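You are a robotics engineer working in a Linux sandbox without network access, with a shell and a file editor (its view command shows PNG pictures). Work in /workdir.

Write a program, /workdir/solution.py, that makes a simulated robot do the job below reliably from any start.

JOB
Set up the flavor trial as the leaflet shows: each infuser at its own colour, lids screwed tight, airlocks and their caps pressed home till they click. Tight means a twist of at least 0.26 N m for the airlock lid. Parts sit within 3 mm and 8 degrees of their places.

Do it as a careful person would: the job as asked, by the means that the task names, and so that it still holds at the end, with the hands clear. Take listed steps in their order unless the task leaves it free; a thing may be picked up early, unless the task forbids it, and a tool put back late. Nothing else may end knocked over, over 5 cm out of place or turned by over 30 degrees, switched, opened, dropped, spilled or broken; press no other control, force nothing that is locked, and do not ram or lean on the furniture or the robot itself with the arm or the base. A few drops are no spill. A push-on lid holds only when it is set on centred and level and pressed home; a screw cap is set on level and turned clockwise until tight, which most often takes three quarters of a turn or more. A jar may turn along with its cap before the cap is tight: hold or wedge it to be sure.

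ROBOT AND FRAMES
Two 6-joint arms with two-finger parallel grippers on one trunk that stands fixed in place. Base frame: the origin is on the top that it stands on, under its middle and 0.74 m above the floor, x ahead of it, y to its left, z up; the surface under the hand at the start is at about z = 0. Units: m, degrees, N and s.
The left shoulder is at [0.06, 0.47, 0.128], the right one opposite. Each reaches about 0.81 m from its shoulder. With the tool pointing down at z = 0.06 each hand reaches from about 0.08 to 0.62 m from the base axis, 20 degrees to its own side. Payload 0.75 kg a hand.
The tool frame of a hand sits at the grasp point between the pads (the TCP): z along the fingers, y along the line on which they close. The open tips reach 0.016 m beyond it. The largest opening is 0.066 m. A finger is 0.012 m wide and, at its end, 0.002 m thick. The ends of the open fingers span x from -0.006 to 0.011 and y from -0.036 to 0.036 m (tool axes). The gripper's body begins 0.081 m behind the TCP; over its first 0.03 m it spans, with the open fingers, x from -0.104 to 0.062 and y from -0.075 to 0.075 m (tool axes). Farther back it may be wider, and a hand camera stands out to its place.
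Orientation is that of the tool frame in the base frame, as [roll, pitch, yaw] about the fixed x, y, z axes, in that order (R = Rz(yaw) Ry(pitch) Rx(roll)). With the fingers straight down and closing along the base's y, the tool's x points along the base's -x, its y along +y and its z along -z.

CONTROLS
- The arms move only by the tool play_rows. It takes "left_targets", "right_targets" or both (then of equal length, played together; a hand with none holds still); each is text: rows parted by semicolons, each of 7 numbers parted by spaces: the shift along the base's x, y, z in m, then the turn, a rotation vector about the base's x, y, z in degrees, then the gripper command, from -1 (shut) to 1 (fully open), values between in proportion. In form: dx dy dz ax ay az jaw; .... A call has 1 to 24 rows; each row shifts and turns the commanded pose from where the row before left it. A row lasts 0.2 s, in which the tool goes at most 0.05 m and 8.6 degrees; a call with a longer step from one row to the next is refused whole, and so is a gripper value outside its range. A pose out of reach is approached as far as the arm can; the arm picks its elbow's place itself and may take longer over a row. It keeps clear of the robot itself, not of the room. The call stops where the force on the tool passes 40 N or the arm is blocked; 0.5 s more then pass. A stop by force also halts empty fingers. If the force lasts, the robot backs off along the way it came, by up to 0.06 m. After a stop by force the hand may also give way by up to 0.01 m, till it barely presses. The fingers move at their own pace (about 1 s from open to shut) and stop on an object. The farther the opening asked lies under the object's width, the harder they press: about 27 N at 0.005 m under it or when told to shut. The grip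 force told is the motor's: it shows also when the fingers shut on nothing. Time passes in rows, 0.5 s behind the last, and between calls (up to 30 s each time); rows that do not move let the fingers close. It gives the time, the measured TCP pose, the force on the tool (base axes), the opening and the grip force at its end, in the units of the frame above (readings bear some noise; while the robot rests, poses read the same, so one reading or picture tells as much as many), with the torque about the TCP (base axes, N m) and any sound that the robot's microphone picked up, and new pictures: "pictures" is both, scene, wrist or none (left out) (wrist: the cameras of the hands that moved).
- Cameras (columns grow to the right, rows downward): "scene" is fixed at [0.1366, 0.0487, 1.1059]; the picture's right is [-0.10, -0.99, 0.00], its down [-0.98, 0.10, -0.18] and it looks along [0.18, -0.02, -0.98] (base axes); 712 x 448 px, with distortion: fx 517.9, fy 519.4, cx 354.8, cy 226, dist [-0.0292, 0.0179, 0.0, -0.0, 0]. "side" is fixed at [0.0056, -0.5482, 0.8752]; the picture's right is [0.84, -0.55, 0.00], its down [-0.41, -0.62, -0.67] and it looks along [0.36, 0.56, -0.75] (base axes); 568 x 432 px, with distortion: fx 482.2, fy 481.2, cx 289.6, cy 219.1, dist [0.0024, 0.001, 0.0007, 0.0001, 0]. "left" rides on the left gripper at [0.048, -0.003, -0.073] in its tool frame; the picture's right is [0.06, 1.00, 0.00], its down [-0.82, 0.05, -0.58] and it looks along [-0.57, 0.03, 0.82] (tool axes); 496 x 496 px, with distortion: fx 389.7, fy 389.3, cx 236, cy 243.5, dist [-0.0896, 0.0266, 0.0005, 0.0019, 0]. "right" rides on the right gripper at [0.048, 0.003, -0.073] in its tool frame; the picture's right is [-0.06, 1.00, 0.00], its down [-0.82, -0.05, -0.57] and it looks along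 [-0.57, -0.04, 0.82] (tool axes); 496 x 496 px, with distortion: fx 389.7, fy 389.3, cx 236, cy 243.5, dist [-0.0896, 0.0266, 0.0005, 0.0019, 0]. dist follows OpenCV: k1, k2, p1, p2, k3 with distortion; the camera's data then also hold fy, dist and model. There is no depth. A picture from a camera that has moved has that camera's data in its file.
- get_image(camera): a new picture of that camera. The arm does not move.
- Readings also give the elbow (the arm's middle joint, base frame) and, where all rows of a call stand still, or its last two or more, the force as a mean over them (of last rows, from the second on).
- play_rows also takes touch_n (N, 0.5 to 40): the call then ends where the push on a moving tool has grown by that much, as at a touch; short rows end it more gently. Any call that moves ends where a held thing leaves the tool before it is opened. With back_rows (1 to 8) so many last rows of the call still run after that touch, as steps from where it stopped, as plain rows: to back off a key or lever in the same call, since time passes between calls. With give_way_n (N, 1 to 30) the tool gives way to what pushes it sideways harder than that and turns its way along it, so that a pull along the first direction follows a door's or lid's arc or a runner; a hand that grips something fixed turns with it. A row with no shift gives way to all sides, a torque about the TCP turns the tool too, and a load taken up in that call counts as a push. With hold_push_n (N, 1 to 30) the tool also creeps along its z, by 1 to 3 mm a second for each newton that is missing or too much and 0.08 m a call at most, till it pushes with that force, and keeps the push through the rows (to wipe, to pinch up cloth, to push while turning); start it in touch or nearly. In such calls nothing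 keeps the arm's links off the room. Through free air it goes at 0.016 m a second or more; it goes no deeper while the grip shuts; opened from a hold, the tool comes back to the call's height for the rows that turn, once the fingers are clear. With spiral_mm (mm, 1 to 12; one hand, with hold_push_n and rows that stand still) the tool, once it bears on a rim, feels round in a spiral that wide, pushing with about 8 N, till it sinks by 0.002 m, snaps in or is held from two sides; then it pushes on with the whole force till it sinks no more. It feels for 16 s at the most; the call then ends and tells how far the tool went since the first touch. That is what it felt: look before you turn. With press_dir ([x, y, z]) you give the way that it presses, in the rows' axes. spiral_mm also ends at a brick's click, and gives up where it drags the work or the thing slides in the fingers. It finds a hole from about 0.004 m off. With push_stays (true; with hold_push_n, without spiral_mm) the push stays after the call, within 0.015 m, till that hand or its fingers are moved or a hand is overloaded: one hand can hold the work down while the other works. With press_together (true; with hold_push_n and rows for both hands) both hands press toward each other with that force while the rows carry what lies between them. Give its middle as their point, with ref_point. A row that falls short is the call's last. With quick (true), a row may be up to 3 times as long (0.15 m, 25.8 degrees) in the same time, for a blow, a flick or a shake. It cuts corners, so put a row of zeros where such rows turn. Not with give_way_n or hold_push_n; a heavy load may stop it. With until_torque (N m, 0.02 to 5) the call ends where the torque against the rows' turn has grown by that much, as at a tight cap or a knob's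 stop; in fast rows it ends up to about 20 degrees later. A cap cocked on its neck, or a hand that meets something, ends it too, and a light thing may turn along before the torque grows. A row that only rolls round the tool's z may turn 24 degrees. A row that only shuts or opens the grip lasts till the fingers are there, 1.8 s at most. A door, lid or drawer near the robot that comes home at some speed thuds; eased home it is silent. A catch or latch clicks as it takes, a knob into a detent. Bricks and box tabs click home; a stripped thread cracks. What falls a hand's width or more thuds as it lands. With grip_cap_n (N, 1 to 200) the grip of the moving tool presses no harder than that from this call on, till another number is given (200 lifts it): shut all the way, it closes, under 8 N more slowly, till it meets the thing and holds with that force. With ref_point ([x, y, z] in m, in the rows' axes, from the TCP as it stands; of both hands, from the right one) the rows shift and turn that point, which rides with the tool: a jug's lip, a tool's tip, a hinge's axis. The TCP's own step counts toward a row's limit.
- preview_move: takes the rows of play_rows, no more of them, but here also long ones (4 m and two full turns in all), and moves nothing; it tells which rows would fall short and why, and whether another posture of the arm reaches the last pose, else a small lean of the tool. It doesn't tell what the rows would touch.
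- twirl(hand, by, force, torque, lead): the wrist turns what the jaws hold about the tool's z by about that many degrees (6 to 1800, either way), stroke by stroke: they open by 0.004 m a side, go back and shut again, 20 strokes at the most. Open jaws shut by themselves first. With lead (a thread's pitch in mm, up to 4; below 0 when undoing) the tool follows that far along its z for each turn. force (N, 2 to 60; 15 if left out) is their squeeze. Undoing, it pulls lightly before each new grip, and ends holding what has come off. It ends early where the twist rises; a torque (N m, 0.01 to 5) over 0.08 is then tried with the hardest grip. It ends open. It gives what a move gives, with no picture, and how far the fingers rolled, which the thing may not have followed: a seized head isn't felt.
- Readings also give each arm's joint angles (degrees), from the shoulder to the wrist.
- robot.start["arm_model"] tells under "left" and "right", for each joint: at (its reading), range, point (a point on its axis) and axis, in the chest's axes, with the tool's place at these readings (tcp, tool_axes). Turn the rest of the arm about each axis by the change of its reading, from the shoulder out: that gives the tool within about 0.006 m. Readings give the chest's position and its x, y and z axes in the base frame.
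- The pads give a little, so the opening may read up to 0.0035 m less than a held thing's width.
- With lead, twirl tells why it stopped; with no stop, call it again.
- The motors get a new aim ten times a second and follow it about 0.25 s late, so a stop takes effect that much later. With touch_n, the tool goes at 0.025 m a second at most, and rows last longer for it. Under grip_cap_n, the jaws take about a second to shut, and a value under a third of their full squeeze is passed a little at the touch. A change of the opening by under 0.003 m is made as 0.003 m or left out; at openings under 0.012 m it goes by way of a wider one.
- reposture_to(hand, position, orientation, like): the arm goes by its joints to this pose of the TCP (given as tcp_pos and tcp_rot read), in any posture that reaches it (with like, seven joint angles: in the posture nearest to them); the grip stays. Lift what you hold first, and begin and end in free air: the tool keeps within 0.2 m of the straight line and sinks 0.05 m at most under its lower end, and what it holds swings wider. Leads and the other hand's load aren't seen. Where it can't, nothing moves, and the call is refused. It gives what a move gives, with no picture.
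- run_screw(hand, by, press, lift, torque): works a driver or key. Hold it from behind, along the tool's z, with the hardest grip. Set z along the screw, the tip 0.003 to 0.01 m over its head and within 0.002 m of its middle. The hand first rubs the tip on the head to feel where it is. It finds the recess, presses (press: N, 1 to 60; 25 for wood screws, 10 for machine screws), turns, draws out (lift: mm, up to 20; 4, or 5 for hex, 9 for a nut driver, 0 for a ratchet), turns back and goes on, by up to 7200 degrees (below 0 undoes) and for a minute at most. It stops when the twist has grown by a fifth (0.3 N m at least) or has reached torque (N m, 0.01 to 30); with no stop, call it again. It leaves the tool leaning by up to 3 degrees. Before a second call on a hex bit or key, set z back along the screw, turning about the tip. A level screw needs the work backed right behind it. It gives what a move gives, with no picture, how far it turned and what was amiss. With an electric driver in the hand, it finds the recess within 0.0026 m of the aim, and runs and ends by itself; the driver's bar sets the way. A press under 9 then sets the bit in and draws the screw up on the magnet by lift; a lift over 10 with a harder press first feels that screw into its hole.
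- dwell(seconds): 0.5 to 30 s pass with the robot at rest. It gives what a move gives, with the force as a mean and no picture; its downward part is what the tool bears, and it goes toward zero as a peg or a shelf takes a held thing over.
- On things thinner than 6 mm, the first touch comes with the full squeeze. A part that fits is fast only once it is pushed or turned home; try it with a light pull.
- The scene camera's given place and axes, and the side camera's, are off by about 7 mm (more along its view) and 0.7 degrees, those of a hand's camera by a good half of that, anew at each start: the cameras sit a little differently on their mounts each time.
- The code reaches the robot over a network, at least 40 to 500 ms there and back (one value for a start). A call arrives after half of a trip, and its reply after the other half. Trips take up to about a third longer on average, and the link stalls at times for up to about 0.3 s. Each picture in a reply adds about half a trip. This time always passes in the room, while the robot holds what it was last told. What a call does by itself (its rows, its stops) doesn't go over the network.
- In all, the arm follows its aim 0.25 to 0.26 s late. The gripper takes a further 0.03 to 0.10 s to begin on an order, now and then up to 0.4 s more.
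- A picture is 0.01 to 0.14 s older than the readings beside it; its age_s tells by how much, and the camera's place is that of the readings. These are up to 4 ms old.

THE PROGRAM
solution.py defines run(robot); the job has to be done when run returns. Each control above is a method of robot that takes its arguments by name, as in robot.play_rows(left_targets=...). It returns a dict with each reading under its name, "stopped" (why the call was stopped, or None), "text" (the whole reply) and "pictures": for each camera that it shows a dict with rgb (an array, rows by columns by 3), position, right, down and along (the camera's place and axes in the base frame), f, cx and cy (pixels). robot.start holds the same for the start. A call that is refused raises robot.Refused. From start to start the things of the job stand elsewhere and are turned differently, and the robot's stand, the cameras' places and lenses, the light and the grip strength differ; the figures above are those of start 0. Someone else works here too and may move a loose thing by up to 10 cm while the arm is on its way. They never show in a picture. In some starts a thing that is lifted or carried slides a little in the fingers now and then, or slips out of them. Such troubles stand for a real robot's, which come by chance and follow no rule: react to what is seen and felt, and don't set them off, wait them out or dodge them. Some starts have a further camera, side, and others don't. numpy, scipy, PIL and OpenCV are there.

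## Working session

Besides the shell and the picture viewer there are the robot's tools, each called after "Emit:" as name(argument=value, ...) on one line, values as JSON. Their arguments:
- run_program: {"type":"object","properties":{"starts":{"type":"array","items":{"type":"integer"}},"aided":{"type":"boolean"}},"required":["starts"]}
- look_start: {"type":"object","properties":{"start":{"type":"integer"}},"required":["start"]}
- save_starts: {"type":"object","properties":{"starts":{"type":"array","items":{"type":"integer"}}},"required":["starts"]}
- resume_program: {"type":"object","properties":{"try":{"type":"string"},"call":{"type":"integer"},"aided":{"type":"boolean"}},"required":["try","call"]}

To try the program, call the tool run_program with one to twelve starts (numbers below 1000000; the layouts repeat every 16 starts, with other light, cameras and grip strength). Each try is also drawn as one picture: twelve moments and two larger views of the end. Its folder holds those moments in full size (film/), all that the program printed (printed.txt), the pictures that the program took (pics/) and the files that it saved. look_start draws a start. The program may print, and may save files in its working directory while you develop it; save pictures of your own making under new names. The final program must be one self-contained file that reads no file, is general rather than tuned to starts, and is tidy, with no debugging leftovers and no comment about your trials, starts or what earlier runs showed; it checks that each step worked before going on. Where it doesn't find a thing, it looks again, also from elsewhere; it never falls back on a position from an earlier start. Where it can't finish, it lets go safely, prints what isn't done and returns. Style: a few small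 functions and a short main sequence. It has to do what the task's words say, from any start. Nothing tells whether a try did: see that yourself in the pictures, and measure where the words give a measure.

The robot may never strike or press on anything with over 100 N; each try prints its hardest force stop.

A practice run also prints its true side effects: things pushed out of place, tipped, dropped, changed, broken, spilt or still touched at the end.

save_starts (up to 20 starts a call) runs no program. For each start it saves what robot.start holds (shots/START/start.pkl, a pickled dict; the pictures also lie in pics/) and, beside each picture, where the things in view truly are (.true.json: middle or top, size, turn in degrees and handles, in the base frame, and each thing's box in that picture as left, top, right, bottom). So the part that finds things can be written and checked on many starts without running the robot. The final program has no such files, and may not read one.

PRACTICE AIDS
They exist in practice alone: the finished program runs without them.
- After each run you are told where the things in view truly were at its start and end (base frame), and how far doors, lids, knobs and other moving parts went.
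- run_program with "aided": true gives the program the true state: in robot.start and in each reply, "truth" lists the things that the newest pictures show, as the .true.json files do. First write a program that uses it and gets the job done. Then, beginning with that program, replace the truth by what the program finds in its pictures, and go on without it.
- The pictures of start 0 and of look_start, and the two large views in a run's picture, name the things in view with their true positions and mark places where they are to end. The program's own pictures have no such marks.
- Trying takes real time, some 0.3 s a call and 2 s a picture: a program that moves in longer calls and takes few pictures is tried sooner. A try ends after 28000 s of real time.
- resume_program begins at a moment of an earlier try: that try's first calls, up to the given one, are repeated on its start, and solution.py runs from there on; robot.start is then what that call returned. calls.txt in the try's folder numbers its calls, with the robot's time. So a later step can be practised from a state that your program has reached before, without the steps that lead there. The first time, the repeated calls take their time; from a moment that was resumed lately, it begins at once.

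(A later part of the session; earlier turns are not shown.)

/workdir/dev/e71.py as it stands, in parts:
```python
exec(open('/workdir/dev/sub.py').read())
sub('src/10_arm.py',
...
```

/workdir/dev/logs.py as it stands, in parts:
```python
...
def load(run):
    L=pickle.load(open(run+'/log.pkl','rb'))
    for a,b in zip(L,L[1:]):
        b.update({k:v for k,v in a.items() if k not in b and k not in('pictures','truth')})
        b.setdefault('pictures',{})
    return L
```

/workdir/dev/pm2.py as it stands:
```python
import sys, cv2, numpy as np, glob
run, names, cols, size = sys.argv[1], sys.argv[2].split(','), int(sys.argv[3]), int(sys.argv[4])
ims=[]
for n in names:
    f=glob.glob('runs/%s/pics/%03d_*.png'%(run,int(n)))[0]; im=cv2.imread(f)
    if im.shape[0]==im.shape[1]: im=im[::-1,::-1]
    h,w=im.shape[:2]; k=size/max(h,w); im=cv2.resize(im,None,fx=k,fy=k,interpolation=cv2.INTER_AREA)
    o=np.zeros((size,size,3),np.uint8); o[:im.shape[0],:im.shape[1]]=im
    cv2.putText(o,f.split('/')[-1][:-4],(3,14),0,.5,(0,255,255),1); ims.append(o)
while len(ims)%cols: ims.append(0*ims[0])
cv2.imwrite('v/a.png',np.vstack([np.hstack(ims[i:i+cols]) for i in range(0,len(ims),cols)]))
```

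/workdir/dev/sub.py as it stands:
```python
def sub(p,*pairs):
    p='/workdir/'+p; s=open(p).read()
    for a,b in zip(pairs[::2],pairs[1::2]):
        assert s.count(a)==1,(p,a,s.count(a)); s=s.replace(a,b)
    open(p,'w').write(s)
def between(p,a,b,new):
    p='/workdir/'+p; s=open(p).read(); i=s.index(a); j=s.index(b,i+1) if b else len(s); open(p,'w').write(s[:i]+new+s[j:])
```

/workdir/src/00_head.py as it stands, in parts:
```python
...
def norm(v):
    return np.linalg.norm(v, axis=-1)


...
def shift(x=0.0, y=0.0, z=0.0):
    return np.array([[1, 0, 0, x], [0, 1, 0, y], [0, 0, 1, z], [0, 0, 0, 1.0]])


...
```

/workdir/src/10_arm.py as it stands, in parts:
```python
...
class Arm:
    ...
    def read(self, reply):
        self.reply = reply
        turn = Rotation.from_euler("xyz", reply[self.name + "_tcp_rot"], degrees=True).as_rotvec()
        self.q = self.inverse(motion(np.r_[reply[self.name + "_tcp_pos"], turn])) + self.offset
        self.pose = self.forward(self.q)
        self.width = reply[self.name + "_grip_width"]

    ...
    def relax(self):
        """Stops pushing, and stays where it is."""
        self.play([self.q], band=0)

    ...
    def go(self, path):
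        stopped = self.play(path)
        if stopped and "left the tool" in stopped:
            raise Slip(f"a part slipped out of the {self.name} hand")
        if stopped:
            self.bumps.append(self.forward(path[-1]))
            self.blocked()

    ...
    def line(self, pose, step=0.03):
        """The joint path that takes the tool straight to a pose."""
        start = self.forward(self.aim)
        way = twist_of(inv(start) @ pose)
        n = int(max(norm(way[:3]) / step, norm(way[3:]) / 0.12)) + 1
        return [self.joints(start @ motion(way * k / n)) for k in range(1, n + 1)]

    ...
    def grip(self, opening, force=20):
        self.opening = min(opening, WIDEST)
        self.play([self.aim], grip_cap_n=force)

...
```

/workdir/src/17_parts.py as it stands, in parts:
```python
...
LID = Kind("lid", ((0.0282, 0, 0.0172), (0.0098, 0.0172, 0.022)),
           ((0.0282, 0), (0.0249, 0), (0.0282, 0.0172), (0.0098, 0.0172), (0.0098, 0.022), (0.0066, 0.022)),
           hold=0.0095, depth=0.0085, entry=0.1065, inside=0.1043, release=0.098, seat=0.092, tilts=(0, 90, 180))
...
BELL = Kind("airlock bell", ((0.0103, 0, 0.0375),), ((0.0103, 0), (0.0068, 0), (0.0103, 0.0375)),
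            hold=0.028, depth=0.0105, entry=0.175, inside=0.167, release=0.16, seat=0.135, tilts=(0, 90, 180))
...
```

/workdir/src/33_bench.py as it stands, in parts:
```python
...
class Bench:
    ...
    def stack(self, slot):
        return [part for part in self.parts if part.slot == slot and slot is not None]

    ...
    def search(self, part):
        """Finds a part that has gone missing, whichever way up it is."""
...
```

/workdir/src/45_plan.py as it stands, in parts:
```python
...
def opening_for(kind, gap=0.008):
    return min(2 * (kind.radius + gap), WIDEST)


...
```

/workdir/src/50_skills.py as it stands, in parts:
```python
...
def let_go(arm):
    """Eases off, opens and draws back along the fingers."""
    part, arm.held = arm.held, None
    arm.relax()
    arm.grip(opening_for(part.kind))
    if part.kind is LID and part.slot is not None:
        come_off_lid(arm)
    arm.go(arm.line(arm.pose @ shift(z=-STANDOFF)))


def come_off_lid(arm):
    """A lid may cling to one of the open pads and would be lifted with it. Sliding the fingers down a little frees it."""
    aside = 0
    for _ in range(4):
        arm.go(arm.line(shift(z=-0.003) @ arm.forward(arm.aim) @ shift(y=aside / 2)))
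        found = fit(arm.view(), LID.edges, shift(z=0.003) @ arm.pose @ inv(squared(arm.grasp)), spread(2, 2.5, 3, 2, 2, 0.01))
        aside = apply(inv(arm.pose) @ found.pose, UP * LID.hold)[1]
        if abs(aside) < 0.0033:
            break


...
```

View /workdir/runs/063_start316/film.png

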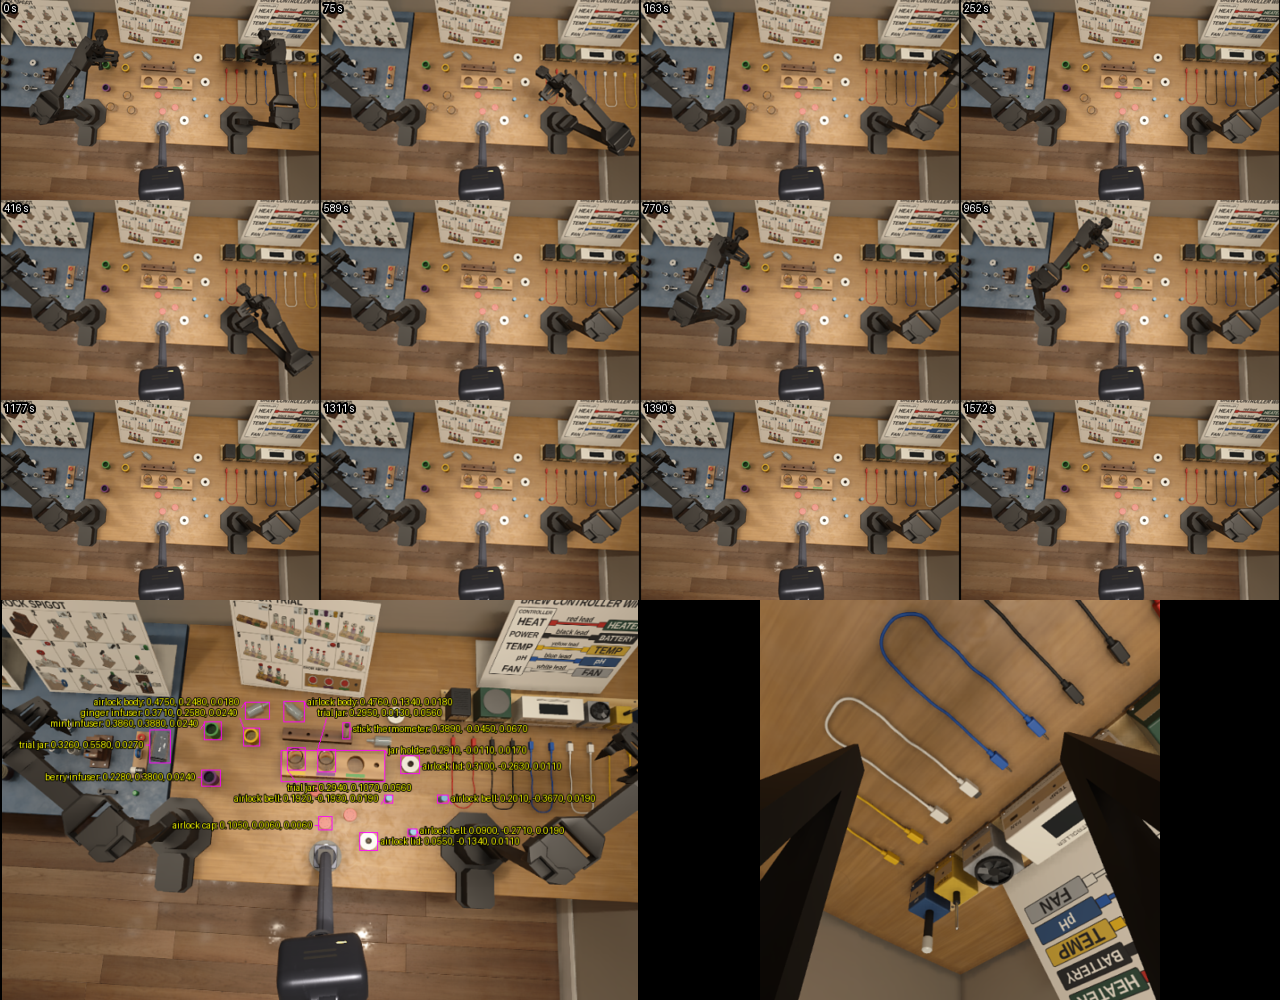

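```bash
cd /workdir && ls runs/063_start316/pics/*.png | xargs -n1 basename | sort -n | sed -n 18,75p | tr '\n' ' '
```

```text
065_right.png 069_right.png 074_scene.png 079_left.png 082_left.png 091_right.png 099_left.png 103_left.png 106_left.png 112_left.png 125_left.png 129_left.png 133_left.png 136_left.png 147_scene.png 148_scene.png 152_left.png 156_left.png 159_left.png 170_scene.png 171_scene.png 175_left.png 179_left.png 182_left.png 187_left.png 203_left.png 208_left.png 211_left.png 218_scene.png 219_scene.png 222_right.png 229_left.png 235_right.png 239_right.png 246_left.png 252_right.png 255_right.png 258_right.png 264_left.png 270_right.png 277_left.png 280_left.png 283_left.png 290_right.png 293_right.png 296_right.png 302_scene.png 303_scene.png 306_right.png 312_left.png 319_right.png 322_right.png 328_scene.png 329_scene.png 332_right.png 338_left.png 345_right.png 348_right.png 
```

```bash
cd /workdir && python3 dev/pm2.py 063_start316 129,136,147,152,159,170,175,179,182,187,203,211 4 400
```

```text
(no output)
```

View /workdir/v/a.png

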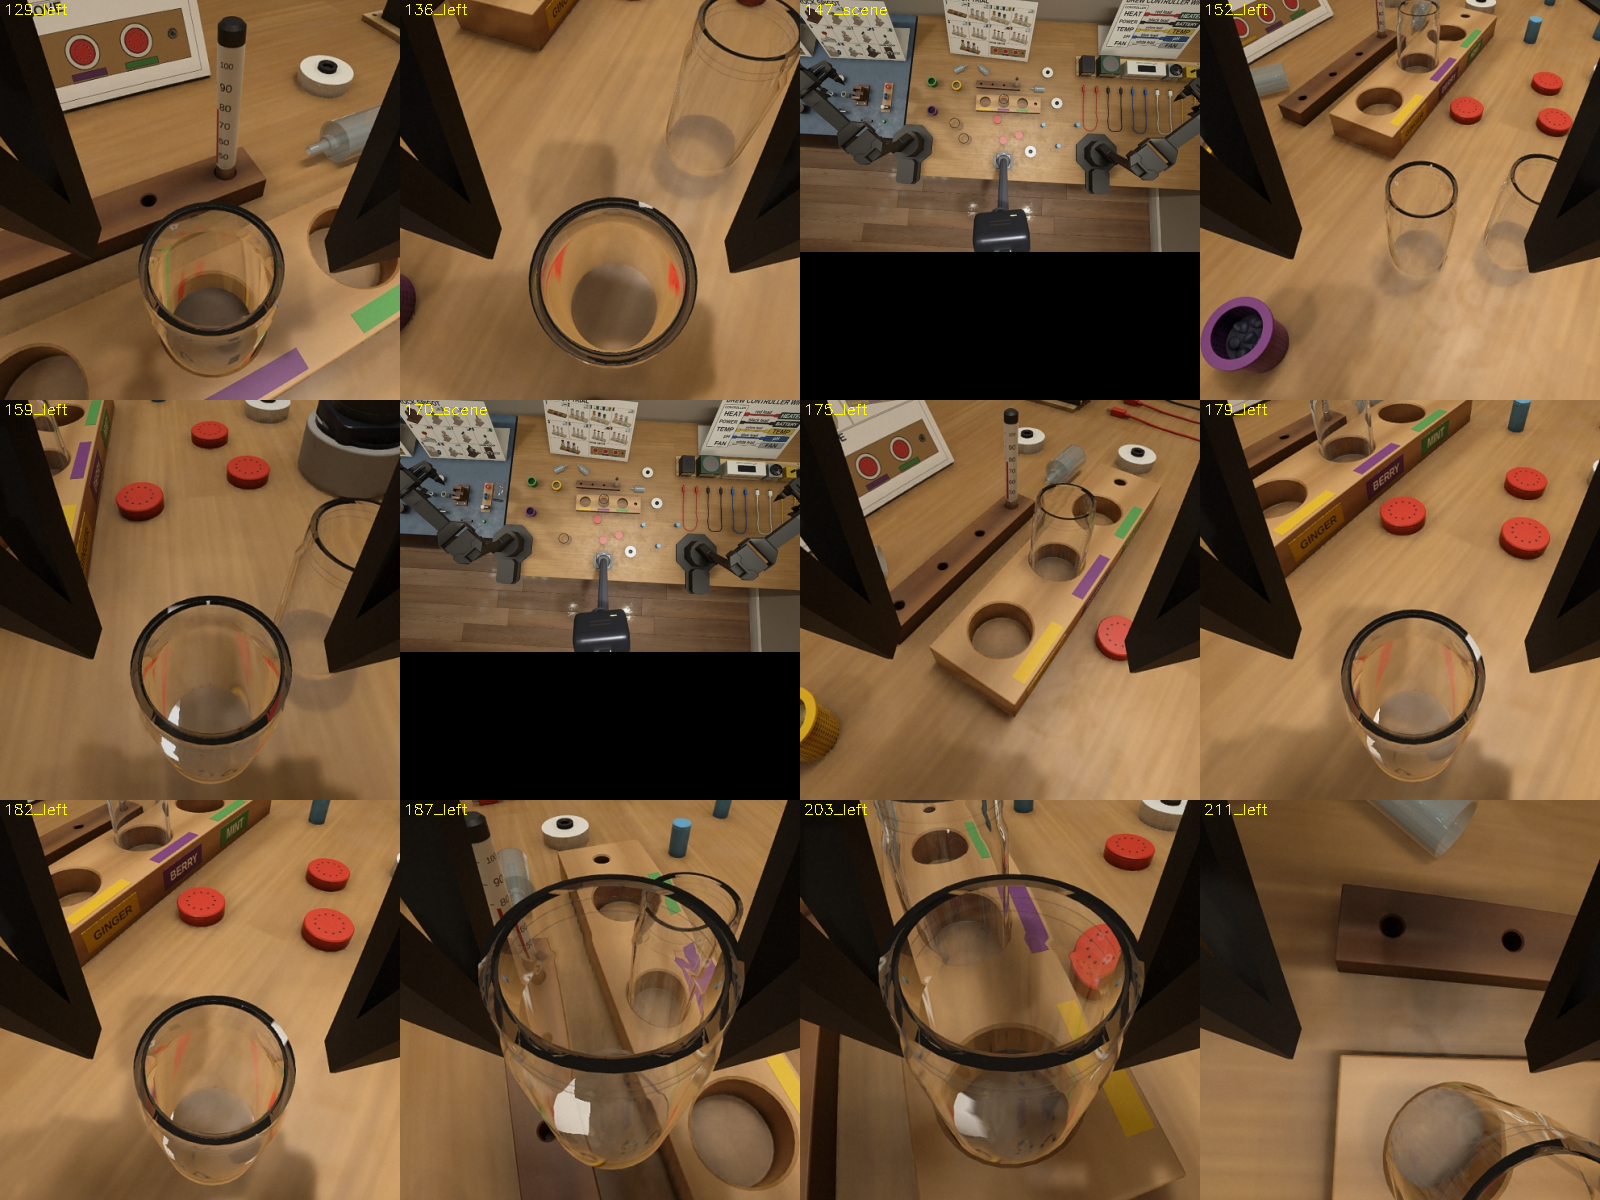

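```bash
cd /workdir && cat src/30_survey.py && python3 - <<'EOF'
import cv2,glob,numpy as np,json
a=cv2.imread('/workdir/runs/063_start316/pics/218_scene.png')[100:300,60:300]
a=cv2.resize(a,None,fx=2.5,fy=2.5,interpolation=cv2.INTER_CUBIC)
# hand pictures that look toward the mat
best=[]
for f in glob.glob('/workdir/runs/063_start316/pics/*_left.json'):
    d=json.load(open(f)); v=np.array([.326,.558,.027])-d['position']; c=v@np.array(d['along'])/np.linalg.norm(v)
    best.append((round(c,3),round(float(np.linalg.norm(v)),2),f[-13:-5]))
best.sort(reverse=True); print(best[:6])
b=cv2.imread('/workdir/runs/063_start316/pics/%s.png'%best[0][2])[::-1,::-1]
cv2.imwrite('/workdir/v/a.png',np.hstack([a,cv2.resize(b,(500,500))]))
EOF
```

```text
# ---------------------------------------------------------------- finding things on the table

CELL = 0.002
TABLE = np.stack(np.meshgrid(np.arange(-0.04, 0.72, CELL), np.arange(-0.56, 0.56, CELL), [0.0], indexing="ij"), -1)[:, :, 0]
ROBOT_FEET = norm(abs(TABLE[..., :2]) - (0.06, 0.47)) < 0.12
HUES = {"red": (0.3, -0.18, -0.04), "red in glare": (0.08, -0.17, 0.01), "purple": (0.05, -0.6, -0.2), "yellow": (0, 0.35, -0.04),
        "green": (-0.5, 0.12, -0.15), "blue": (-0.35, -0.35, 0), "white": (-0.17, -0.24, 0.05), "brown": (0, -0.1, -0.1)}


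def colour_of(rgb):
    """Red over green, green over blue and brightness, as logarithms: differences of these ignore exposure and cast."""
    r, g, b = np.moveaxis(np.log(np.float32(rgb) + 8), -1, 0)
    return np.stack([r - g, g - b, 0.35 * (r + g + b) / 3], -1)


def from_above(view, z):
    """The picture laid flat on the level z: its difference from the bare table, and where it shows that level."""
    uv = view.project(TABLE, shift(z=z))
    colour, seen = colour_of(sample(view.rgb, uv)), sample(view.open, uv) > 0
    middle = seen & (norm(TABLE - [0.3, 0, 0]) < 0.4)
    wood = np.median(colour[middle], 0) if middle.any() else 0
    for tolerance in (0.14, 0.07, 0.05):
        bare = np.float32(seen & (norm((colour - wood) * [1, 1, 0.6]) < tolerance))[..., None] + np.full(3, 1e-4, np.float32)
        wood = cv2.blur(bare * np.where(bare > 0.5, colour, wood), (61, 61)) / cv2.blur(bare, (61, 61))
    return (colour - wood) * seen[..., None], seen


def clutter_in(tint, unseen=0):
    """Where things larger than any part stand, or may stand: the leaflet, the robot's own feet, other people's gear."""
    foreign = cv2.morphologyEx(np.uint8(norm(tint) > 0.14), cv2.MORPH_CLOSE, np.ones((3, 3)))
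    cv2.drawContours(foreign, cv2.findContours(foreign, cv2.RETR_EXTERNAL, cv2.CHAIN_APPROX_SIMPLE)[0], -1, 1, -1)
    return cv2.morphologyEx(foreign | unseen, cv2.MORPH_OPEN, np.ones((33, 33)))


def signs_of(look, tint):
    """How much (0 to 1) each spot has the named look."""
    if look == "thin line":
        dark, bright = (cv2.morphologyEx(tint[..., 2], way, np.ones((5, 5))) for way in (cv2.MORPH_BLACKHAT, cv2.MORPH_TOPHAT))
        return (np.maximum(dark, bright) / 0.06 - 0.3).clip(0, 1)
    if look == "glass":
        return (norm(tint) / 0.05 - 0.5).clip(0, 1)
    if look == "edges":
        return (norm(cv2.morphologyEx(tint, cv2.MORPH_GRADIENT, np.ones((2, 2)))) / 0.06 - 0.4).clip(0, 1)
    hues = np.array([hue for name, hue in HUES.items() if name.startswith(look)])
    return (((unit(tint) @ unit(hues).T - 0.75) / 0.15).clip(0, 1) * ((norm(tint)[..., None] / norm(hues) - 0.3) / 0.25).clip(0, 1)).max(-1)


def band(inner, outer):
    return lambda x, y: (np.hypot(x, y) >= inner) & (np.hypot(x, y) < outer)


def oblong(half_length, half_width):
    return lambda x, y: (abs(x) < half_length) & (abs(y) < half_width)


# For each kind: the level at which it shows best, its shape there, and the turns in degrees that it may have.
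FOOTPRINTS = {
    HOLDER: (0.034, lambda x, y: cKDTree(HOLDER.edges()[:, :2]).query(np.stack([x, y], -1))[0] < 0.0035, range(0, 360, 4)),
    RACK: (0.02, oblong(*RACK.half), range(0, 180, 3)),
    LID: (0.015, band(0.011, 0.028), [0]),
    CAP: (0.009, band(0, 0.021), [0]),
    INFUSER: (0.04, band(0.012, 0.024), [0]),
    BODY: (0.018, lambda x, y: (abs(x) < 0.039) & (abs(y) < np.where(x > -0.016, 0.018, 0.005)), range(0, 360, 10)),
    BELL: (0.022, band(0, 0.0115), [0]),
    JAR: (0.095, band(0.021, 0.0255), [0])}


def spot(view, thing, fallen=False, before=None, doubt=0):
    """Where on the table a picture looks most like the thing, and how much.

    What an earlier picture (before) showed too is left out. Each place counts less by the doubt about it.
    """
    kind = thing.kind
    level, inside, turns = (kind.radius, oblong(kind.height / 2, kind.radius), range(0, 180, 6)) if fallen else FOOTPRINTS[kind]
    tint, seen = from_above(view, level)
    if before:
        tint -= from_above(before, level)[0] * seen[..., None]
    blind = cv2.dilate(clutter_in(tint), np.ones((5, 5))) | ~seen | ROBOT_FEET
    signs = np.float32(signs_of("glass" if fallen and kind.glass else thing.look, tint) * (1 - blind))
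    n = int(np.hypot(max(kind.half[0], kind.height / 2), 0.04) / CELL) + 6
    grid = CELL * np.stack(np.meshgrid(np.arange(-n, n + 1), np.arange(-n, n + 1), [0], indexing="ij"), -1)[:, :, 0]
    best = -np.inf, None
    for turn in DEG * np.array(turns):
        shape = inside(*np.moveaxis(apply(spin(-turn), grid), -1, 0)[:2]).astype(np.float32)
        rim = cv2.dilate(shape, np.ones((9, 9))) - cv2.dilate(shape, np.ones((3, 3)))
        score = (cv2.filter2D(signs, -1, shape / shape.sum(), borderType=cv2.BORDER_CONSTANT)
                 - cv2.filter2D(np.maximum(signs, blind / np.float32(2)), -1, rim / rim.sum()) - doubt)
        if score.max() > best[0]:
            best = score.max(), shift(*TABLE.reshape(-1, 3)[score.argmax()]) @ spin(turn)
    return best[0], resting(kind, best[1], 90) if fallen or kind is BODY else best[1]


def read_tags(view, holder):
    """The colours of the tags, pocket by pocket."""
    def colour(x, y):
        line = stroke((x - 0.02, y, HOLDER.height), (x + 0.02, y, HOLDER.height))[:, :3]
        return np.median(colour_of(sample(view.rgb, view.project(line, holder)[None])[0]), 0)[:2]

    wood = np.median([colour(x, 0.0365) for x, _ in SLOTS[:WELL]], 0)
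    tints = [unit(colour(x, -0.0347) - wood) for x, _ in SLOTS[:WELL]]
    return max(permutations(FLAVOURS), key=lambda hues: sum(t @ unit(np.array(HUES[h][:2])) for t, h in zip(tints, hues)))


[(np.float64(0.758), 0.45, '000_left'), (np.float64(0.742), 0.41, '598_left'), (np.float64(0.742), 0.41, '443_left'), (np.float64(0.74), 0.41, '688_left'), (np.float64(0.74), 0.41, '522_left'), (np.float64(0.74), 0.41, '355_left')]
```

View /workdir/v/a.png

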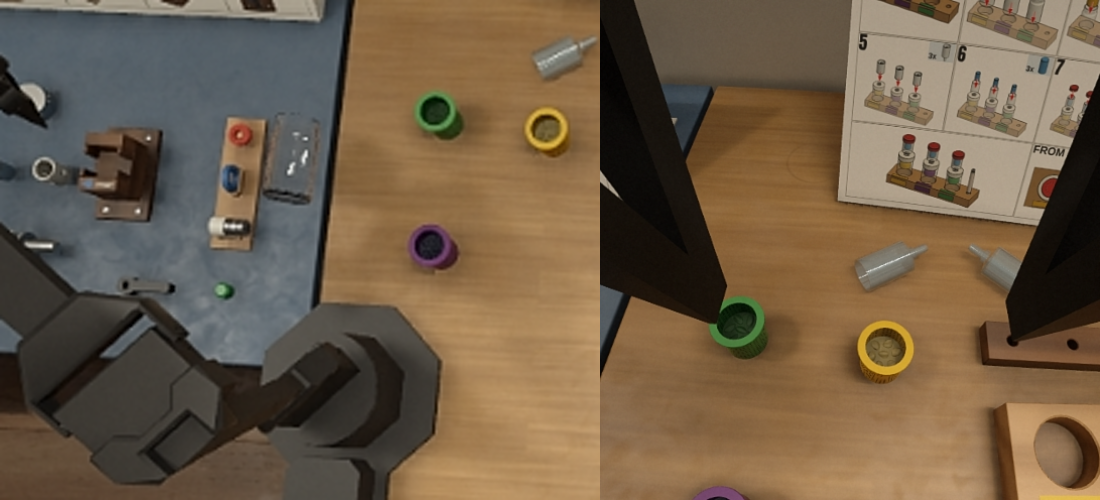

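```bash
cd /workdir && cat > dev/e72.py <<'EOF'
exec(open('/workdir/dev/sub.py').read())
sub('src/50_skills.py',
'''    arm.relax()
    arm.grip(opening_for(part.kind))
    if part.kind is LID and part.slot is not None:
''','''    arm.relax()
    if part.kind is BELL and part.slot is not None:
        come_out_of_cup(arm)
    arm.grip(opening_for(part.kind))
    if part.kind is LID and part.slot is not None:
''',
'''def come_off_lid(arm):
''','''def come_out_of_cup(arm):
    """Round a bell the fingertips may be inside the body. Opened wide there, they would take hold of it and lift the stack."""
    arm.grip(opening_for(BELL, 0.0025))
    arm.go(arm.line(shift(z=0.007) @ arm.pose))


def come_off_lid(arm):
''')
EOF
python3 dev/e72.py
cat > dev/t74.py <<'EOF'
import re,glob
for d in sorted(glob.glob('/workdir/runs/0[3-6]*_start*')):
    if d.split('/')[-1][:3]=='039': continue
    try: D=open(d+'/dev.txt').read().splitlines()
    except: continue
    last=None
    for i,l in enumerate(D):
        m=re.search(r'pick_up -> (.*?) (left|right) slot.* at \[(.*?)\]',l)
        if m: last=m
        if 'MISHAP a part slipped' in l and last:
            nxt=[re.search(r'at \[(.*?)\]',x)[1] for x in D[i:] if re.search(r'pick_up -> '+last[1],x)][:3]
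            f=[x for x in D[i:] if 'fit inspect' in x][:1]
            print(d[-12:],last[1],'from',last[3].split(),'|',[ [round(float(v)) for v in n.split()] for n in nxt[:1]], f[0].split('tilt')[1][:6] if f else '')
EOF
python3 dev/t74.py | cut -c1-130
```

```text
/040_start54 jar from ['238.9', '55.7', '47.4'] | [[221, -9, 28]] 
/047_start92 airlock body from ['385.4', '-158.9', '21.1'] | [[370, -199, 21]]  89.7
048_start104 airlock body from ['429.', '182.7', '15.9'] | [[694, 462, 14]]  92.3
049_start126 jar from ['94.3', '308.5', '45.5'] | [[93, 306, 47]]  0.3 |
050_start137 jar from ['159.9', '219.5', '48.4'] | [[160, 215, 48]]  0.3 |
050_start139 airlock body from ['390.4', '-320.9', '17.6'] | [[367, -357, 18]]  88.8
051_start147 airlock bell from ['477.2', '-167.1', '12.3'] | [[174, -6, 11]]  92.0 
051_start154 jar from ['585.8', '244.4', '48.7'] | [[396, 337, 48]]  89.4 
052_start165 jar from ['56.3', '260.2', '45.9'] | [[273, 272, 48]]  86.2 
052_start171 jar from ['193.5', '-91.3', '48.'] | [[163, -40, 48]]  0.4 |
054_start177 jar from ['383.1', '241.5', '47.1'] | [[386, 212, 48]]  0.1 |
055_start197 jar from ['164.4', '245.7', '46.2'] | []  82.3 
056_start214 jar from ['497.8', '216.7', '48.2'] | [[123, 224, 49]]  0.3 |
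057_start238 jar from ['94.8', '308.1', '44.9'] | [[95, 305, 47]]  0.4 |
057_start238 jar from ['95.2', '305.1', '46.7'] | [[94, 304, 46]]  87.5
057_start238 jar from ['102.7', '223.2', '46.'] | [[184, 224, 28]]  87.1 
061_start261 airlock body from ['503.5', '11.5', '21.2'] | [[547, 13, 19]]  91.1 
061_start263 jar from ['230.2', '416.8', '48.6'] | [[479, 150, 50]]  91.1 
062_start278 airlock body from ['310.3', '238.5', '18.6'] | [[306, 223, 19]]  89.4 
062_start279 jar from ['77.', '212.5', '47.7'] | [[230, 416, 46]]  89.2 
```

```bash
cd /workdir && grep -n -i -A14 "resume" dev/log.py | head -60; grep -n -E "advance airlock (bell|cap)|pick_up -> airlock bell" runs/062_start275/dev.txt | cut -c1-150; ls runs/062_start275/st | sort -n | tr '\n' ' '; cat build.sh
```

```text
108:        elif f.__name__ in ('locate', 'clear_away') and getattr(_D, 'resumed', 0) and _sys._getframe(1).f_code.co_name == 'persist': return
109-        elif f.__name__ == 'free_hands': say('=== recover')
110-        try: f(bench, *a)
111-        except (Mishap, bench.robot.Refused) as m:
112-            if _sys._getframe(1).f_code.co_name == 'persist':
113-                say('!!! MISHAP', m); _D.mishaps = getattr(_D, 'mishaps', 0) + 1
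114-                if _D.mishaps >= _CFG.get('mishaps', 3): raise KeyboardInterrupt
115-            raise
116-    return g
117-_prepare = prepare
118-def prepare(bench):
119-    _D.bench = bench
120-    if bench.robot.start.get('t', 0) < 1 : return _prepare(bench)
121:    _D.resumed = 1
122:    run_dir, _D.n = _CFG['resume']; st = _pk.load(open('/workdir/runs/%s/st/%d.pkl' % (run_dir, _D.n), 'rb'))
123-    for a, d in zip(bench.arms, st['arms']): vars(a).update(d, robot=bench.robot)
124-    vars(bench).update(st['bench'], robot=bench.robot); bench.clutter = bench.clutter.astype(np.float32)
125-    p, c, o = bench.bare; bench.bare = View(dict(p, rgb=cv2.imdecode(p['rgb'], 1)), c); bench.bare.open = cv2.imdecode(o, 0)
126-    for t, d in zip([bench.holder, bench.rack, *bench.parts], st['things']): vars(t).update(d)
127-advance, locate, clear_away, free_hands, prepare = map(_step, (advance, locate, clear_away, free_hands, prepare))
128-_init = Arm.__init__
129-def _init2(s, robot, name):
130-    if robot.start.get('t', 0) >= 1 or 'arm_model' not in robot.start:
131-        class R: start = _pk.load(open('/workdir/shots/0/start.pkl', 'rb'))
132-        _init(s, R, name); s.robot = robot
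133-    else: _init(s, robot, name)
134-Arm.__init__ = _init2
135-_run = run
136-def run(robot):
392:[681] === advance airlock bell t 1015
398:[691] pick_up -> airlock bell right slot 0 tilt -0 head 60 open 37 cost 0.1 turn True at [ 382.  -338.1   19.9] F [ 0.3 -0.5  6.3] Mz 0.02 w 19.5 
407:[709] === advance airlock bell t 1049
414:[719] pick_up -> airlock bell right slot 1 tilt -24 head 180 open 37 cost 1.3 turn True at [ 200.6 -122.    19.6] F [ 0.  -0.9  2. ] Mz 0.11 w 19.
423:[739] === advance airlock bell t 1089
430:[753] pick_up -> airlock bell right slot 2 tilt -24 head -150 open 37 cost 4.5 turn True at [501.3 -76.   21.1] F [-8.5 -7.8  1.2] Mz 0.06 w 20.1 
439:[772] === advance airlock cap t 1135
454:[805] === advance airlock cap t 1190
464:[820] === advance airlock cap t 1207
479:[846] === advance airlock cap t 1246
489:[861] === advance airlock cap t 1262
504:[889] === advance airlock cap t 1301
72.pkl 81.pkl 118.pkl 151.pkl 179.pkl 209.pkl 239.pkl 271.pkl 303.pkl 358.pkl 385.pkl 443.pkl 471.pkl 535.pkl 563.pkl 579.pkl 619.pkl 636.pkl 666.pkl 681.pkl 709.pkl 739.pkl 772.pkl 805.pkl 820.pkl 846.pkl 861.pkl 889.pkl 903.pkl #!/bin/bash
# usage: build.sh [dev files...]  -> solution.py
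cd /workdir; cat src/*.py "$@" > solution.py; python3 -m py_compile solution.py && wc -l solution.py
```

```bash
cd /workdir && echo '{"mishaps":1,"resume":["062_start275",709]}' > dev/cfg.json && cat > dev/deep_old.py <<'EOF'
object.__setattr__(BELL, 'release', 0.156)
def come_out_of_cup(arm): pass
EOF
cat > dev/deep_new.py <<'EOF'
object.__setattr__(BELL, 'release', 0.156)
EOF
./build.sh dev/deep_old.py dev/log.py
```

```text
1663 solution.py
```

Emit:
resume_program(try="062_start275", call=709, aided=true)

```text
start 275: the program ran to its end; ended at 1377 s after 236 calls; force stops 0; side effects: none; picture: runs/064_start275/film.png
truly, at the start (base frame, m): jar holder middle [0.277, 0.012, 0.017], turned 89.0 degrees; trial jar middle [0.188, 0.253, 0.048], turned -95.0 degrees; ginger infuser middle [0.391, 0.359, 0.024], turned -97.0 degrees; airlock bell middle [0.202, -0.12, 0.019], turned -112.0 degrees; trial jar middle [0.567, 0.199, 0.048], turned 136.0 degrees; berry infuser middle [0.201, 0.359, 0.024], turned 80.0 degrees; airlock bell middle [0.384, -0.335, 0.019], turned -156.0 degrees; trial jar middle [0.386, 0.192, 0.048], turned 57.0 degrees; mint infuser middle [0.292, 0.265, 0.024], turned -116.0 degrees; airlock bell middle [0.503, -0.072, 0.019], turned -129.0 degrees; stick thermometer middle [0.388, -0.082, 0.067], turned -101.0 degrees; airlock lid middle [0.178, -0.302, 0.011], turned 70.0 degrees; airlock body middle [0.476, 0.243, 0.018], turned -176.0 degrees; airlock cap middle [0.124, 0.043, 0.006], turned -60.0 degrees; airlock lid middle [0.285, -0.235, 0.011], turned -41.0 degrees; airlock body middle [0.137, 0.146, 0.018], turned 102.0 degrees
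truly, at the end (base frame, m): jar holder middle [0.276, 0.015, 0.017], turned 88.0 degrees; trial jar middle [0.274, 0.087, 0.056], turned 151.0 degrees; ginger infuser middle [0.268, -0.104, 0.083], turned -80.0 degrees; airlock bell middle [0.27, -0.01, 0.154], turned -110.0 degrees; trial jar middle [0.271, -0.009, 0.056], turned 22.0 degrees; berry infuser middle [0.271, -0.008, 0.083], turned 99.0 degrees; airlock bell middle [0.266, -0.103, 0.154], turned -156.0 degrees; trial jar middle [0.268, -0.103, 0.056], turned -63.0 degrees; mint infuser middle [0.275, 0.087, 0.082], turned 128.0 degrees; airlock bell middle [0.273, 0.088, 0.154], turned -87.0 degrees; stick thermometer middle [0.276, 0.154, 0.072], turned -103.0 degrees; airlock lid middle [0.268, -0.103, 0.103], turned 155.0 degrees; airlock body middle [0.274, 0.087, 0.136], turned -140.0 degrees; airlock cap middle [0.274, 0.087, 0.173], turned -59.0 degrees; airlock lid middle [0.271, -0.009, 0.103], turned 178.0 degrees; airlock body middle [0.271, -0.009, 0.136], turned 177.0 degrees
The flavor trial is set up.
```

```bash
cd /workdir; grep -E "lower ->|see_held bell|check_seat bell|pick_up ->" runs/064_start275/dev.txt | head -14 | cut -c1-260; grep -n -B3 -A1 "grip<let_go" runs/064_start275/calls.log | head -14 | cut -c1-220; echo; grep -B3 -A1 "grip<let_go" runs/062_start275/calls.log | awk '$1>720 && $1<772' | cut -c1-220
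```

```text
[718] pick_up -> airlock bell right slot 1 tilt -24 head 180 open 37 cost 1.3 turn True at [ 200.8 -122.    19.8] F [-1.   4.3  5.3] Mz -0.11 w 19.5 g 18 grasp off [3.8 0.  9.1]
[721]   fit see_held bell 0.79/0.62 moved [1.7 0.2 0.1] tilt 3.8 | err [-0.8 -1.2  1.1] tilt 0
[732] lower -> None s(1.0,1.3,-5.7) s(-1.2,-0.8,2.0) s(-0.2,-0.1,1.6) 176(-0.6,0.1,-0.2|5) 173(-0.3,1.0,0.8|3) 169(-0.4,0.5,-0.2|3) 166(-0.7,0.3,-0.1|4) 162(-0.6,0.3,-0.1|3) 159(-0.6,0.4,1.2|2) 155(-0.9,0.5,0.3|2)
[733]   fit see_held bell 0.73/0.61 moved [ 0.2  0.4 -2.7] tilt 0.2 | err [ 0.6 -1.8 -2.2] tilt 4
[737]   fit check_seat bell 0.58/1.00 moved [-1.5 -0.8  0.9] tilt 0.4 | err [-1.3 -1.4 -0.4] tilt 0
[737]   fit check_seat bell 0.67/1.00 moved [-1.7 -0.9  0.1] tilt 0.3 | err [-1.4 -1.4  2.8] tilt 0
[756] pick_up -> airlock bell right slot 2 tilt 24 head 40 open 37 cost 4.1 turn True at [501.  -77.2  20. ] F [-7.7 -7.   0.9] Mz 0.07 w 20.1 g 17 grasp off [ 5.1  0.  12.3]
[759]   fit see_held bell 0.74/0.68 moved [ 0.7  2.1 -0.9] tilt 1.3 | err [ 0.  -2.1 -0.7] tilt 0
[769] lower -> None s(-0.7,1.0,-4.6) s(-0.5,0.2,-0.7) 176(-1.3,0.5,0.7|6) 173(-1.1,1.4,0.3|6) 169(-1.1,1.4,-0.2|6) 166(-1.1,1.7,0.3|6) 162(-1.4,1.6,1.3|4) 159(-1.3,1.8,0.1|5) 155(-1.1,1.6,0.1|5)
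[770]   fit see_held bell 0.60/0.68 moved [ 0.4  0.  -0.1] tilt 0.1 | err [ 0.6 -2.2 -1. ] tilt 2
[774]   fit check_seat bell 0.54/0.92 moved [-0.6  2.6 -0.4] tilt 1.2 | err [ 1.  -1.3 -0.8] tilt 0
[774]   fit check_seat bell 0.59/0.92 moved [-0.9  1.  -2.5] tilt 1.6 | err [ 0.6 -2.9  1.1] tilt 0
[787] pick_up -> airlock cap left slot 2 tilt 0 head 50 open 58 cost 0.4 turn True at [124.7  44.1   5.6] F [-0.4 -0.2  5.1] Mz -0.04 w 40.9 g 18 grasp off [2.4 0.  9.6]
[797] lower -> None s(0.4,-1.0,-0.5) s(0.5,0.5,0.2) 176(-0.3,-0.1,0.2|4) 173(-0.9,0.0,0.9|3) 169(-0.8,0.4,-0.2|3) 166(-0.7,-0.5,0.8|7)
19-731 r lower<feel_in [259.   -6.8 193.2] F [ 4.3 12.9  2.2] w 19.5 bel[269, -8, 177]/4/-111 bod[270, -8, 136]/0/177 lid[271, -9, 103]/0/178
20-732 r lower<feel_in [258.7  -6.7 188.8] F [ 4.3 12.7  2.4] w 19.5 bel[269, -8, 173]/4/-111 bod[270, -8, 136]/0/177 lid[271, -8, 103]/0/178
21-734 r relax<let_go [258.5  -7.4 189.5] F [-0.1  1.  -2. ] w 19.5 bel[269, -9, 173]/4/-111 bod[270, -9, 136]/1/177 lid[270, -9, 103]/1/178
22:735 r grip<let_go [258.7  -5.9 189.5] F [3.1 9.6 1.3] w 36.6 bel[270, -10, 154]/0/-110 bod[271, -9, 136]/0/177 lid[271, -9, 103]/0/178
23-736 r let_go<put_in [237.5  -4.2 244.4] F [-0.8 -6.5 -5.3] w 36.6 bel[270, -10, 154]/0/-110 bod[271, -9, 136]/0/177 lid[271, -9, 103]/0/178
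--
49-768 r lower<feel_in [270.3  87.7 202.7] F [ 8.6 17.6  4.6] w 20.1 bel[273, 88, 178]/2/-90 bod[275, 87, 136]/0/-140 inf[275, 87, 83]/0/128
50-769 r lower<feel_in [270.5  87.5 199.2] F [ 8.  17.4  5. ] w 20.1 bel[273, 88, 175]/2/-90 bod[275, 87, 136]/0/-140 inf[275, 87, 83]/0/128
51-771 r relax<let_go [270.5  87.6 199.4] F [-1.7 -6.3 -4.7] w 20.1 bel[273, 88, 175]/2/-90 bod[274, 87, 136]/0/-140 inf[275, 87, 83]/0/128
52:772 r grip<let_go [269.9  87.9 200. ] F [-0.8 -1.8 -2.8] w 36.0 bel[273, 88, 154]/0/-87 bod[275, 87, 136]/0/-140 inf[275, 87, 82]/0/128
53-773 r let_go<put_in [265.5  71.5 254.5] F [ 1.1  2.  -3.8] w 36.0 bel[273, 88, 154]/0/-87 bod[275, 87, 136]/0/-140 inf[275, 87, 82]/0/128
--
72-796 l lower<feel_in [277.1  89.9 187. ] F [ 2.1 -2.3  2.9] w 40.9 cap[274, 86, 176]/8/-59 bel[273, 88, 154]/0/-87 bod[274, 87, 136]/0/-140
73-797 l lower<feel_in [277.2  89.  184.5] F [ 3.2 -3.4  7.1] w 40.6 cap[274, 85, 174]/1/-58 bel[273, 87, 154]/1/-87 bod[274, 86, 136]/1/-140

733 r lower<feel_in [259.9  -7.  198.6] F [ 3.2 11.   2.9] w 19.5 bel[272, -8, 183]/0/-111 bod[271, -9, 136]/0/177 lid[271, -9, 103]/0/178
734 r lower<feel_in [259.9  -6.3 195.7] F [ 3.2 10.9  3. ] w 19.5 bel[272, -8, 180]/0/-111 bod[271, -9, 136]/0/177 lid[271, -9, 103]/0/178
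736 r relax<let_go [259.4  -7.1 198.2] F [-0.8 -6.2 -4.8] w 19.5 bel[272, -9, 183]/0/-112 bod[271, -9, 136]/0/177 lid[271, -9, 103]/0/178
737 r grip<let_go [260.3  -6.7 198.7] F [1.4 4.9 1.2] w 36.6 bel[272, -9, 154]/0/-112 bod[271, -9, 136]/0/177 lid[271, -9, 103]/0/178
738 r let_go<put_in [236.4  -5.3 251.8] F [ -1.2 -10.4  -4.4] w 36.6 bel[272, -9, 154]/0/-112 bod[271, -9, 136]/0/177 lid[271, -9, 103]/0/178
766 r lower<feel_in [266.3  84.4 200.3] F [ 6.2 17.1  4.4] w 20.1 bel[273, 87, 181]/1/-109 bod[275, 87, 136]/0/-140 inf[275, 87, 82]/0/128
767 r lower<feel_in [266.7  84.5 196.4] F [ 6.4 17.   4.5] w 20.1 bel[273, 88, 177]/1/-109 bod[275, 87, 136]/0/-140 inf[275, 87, 82]/0/128
769 r relax<let_go [266.7  84.5 196.5] F [ 3.3  7.1 -1.2] w 20.1 bel[273, 88, 177]/1/-109 bod[275, 87, 136]/0/-140 inf[275, 87, 83]/0/128
770 r grip<let_go [266.8  85.  196.8] F [ 3.6 10.4  2.5] w 36.3 bel[273, 88, 154]/0/-110 bod[275, 87, 136]/0/-140 inf[275, 87, 82]/0/128
771 r let_go<put_in [250.6  68.7 249.4] F [ 0.8  0.5 -4.2] w 36.3 bel[273, 88, 154]/0/-110 bod[275, 87, 136]/0/-140 inf[275, 87, 82]/0/128
```

```bash
cd /workdir && python3 - <<'EOF'
import cv2,numpy as np
ims=[]
for n in (873,877,903,907):
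    im=cv2.imread(f'runs/063_start323/pics/{n}_right.png')[::-1,::-1][220:440,150:390]
    im=cv2.resize(im,None,fx=3.2,fy=3.2,interpolation=cv2.INTER_CUBIC)
    im=np.uint8(255*(im/255.)**0.7)
    cv2.putText(im,str(n),(5,25),0,.8,(0,255,255),2); ims.append(im)
cv2.imwrite('v/a.png',np.vstack([np.hstack(ims[:2]),np.hstack(ims[2:])]))
EOF
cat runs/063_start323/pics/907_right.json | head -c 700; echo; awk '$1>=833 && $1<=853' runs/063_start323/calls.txt | wc -l; ls runs/063_start323/film
```

```text
{"position": [0.257, 0.0691, 0.3234], "right": [0.7136, -0.6985, -0.0542], "down": [-0.6768, -0.7072, 0.2043], "along": [-0.1811, -0.1091, -0.9774], "f": 389.7, "cx": 236.0, "cy": 243.5, "fy": 389.3, "dist": [-0.0896, 0.0266, 0.0005, 0.0019, 0], "model": "radial", "age_s": 0.115}
21
00_0s.png
01_52s.png
02_136s.png
03_228s.png
04_441s.png
05_685s.png
06_944s.png
07_1169s.png
08_1340s.png
09_1399s.png
10_1465s.png
11_1552s.png
```

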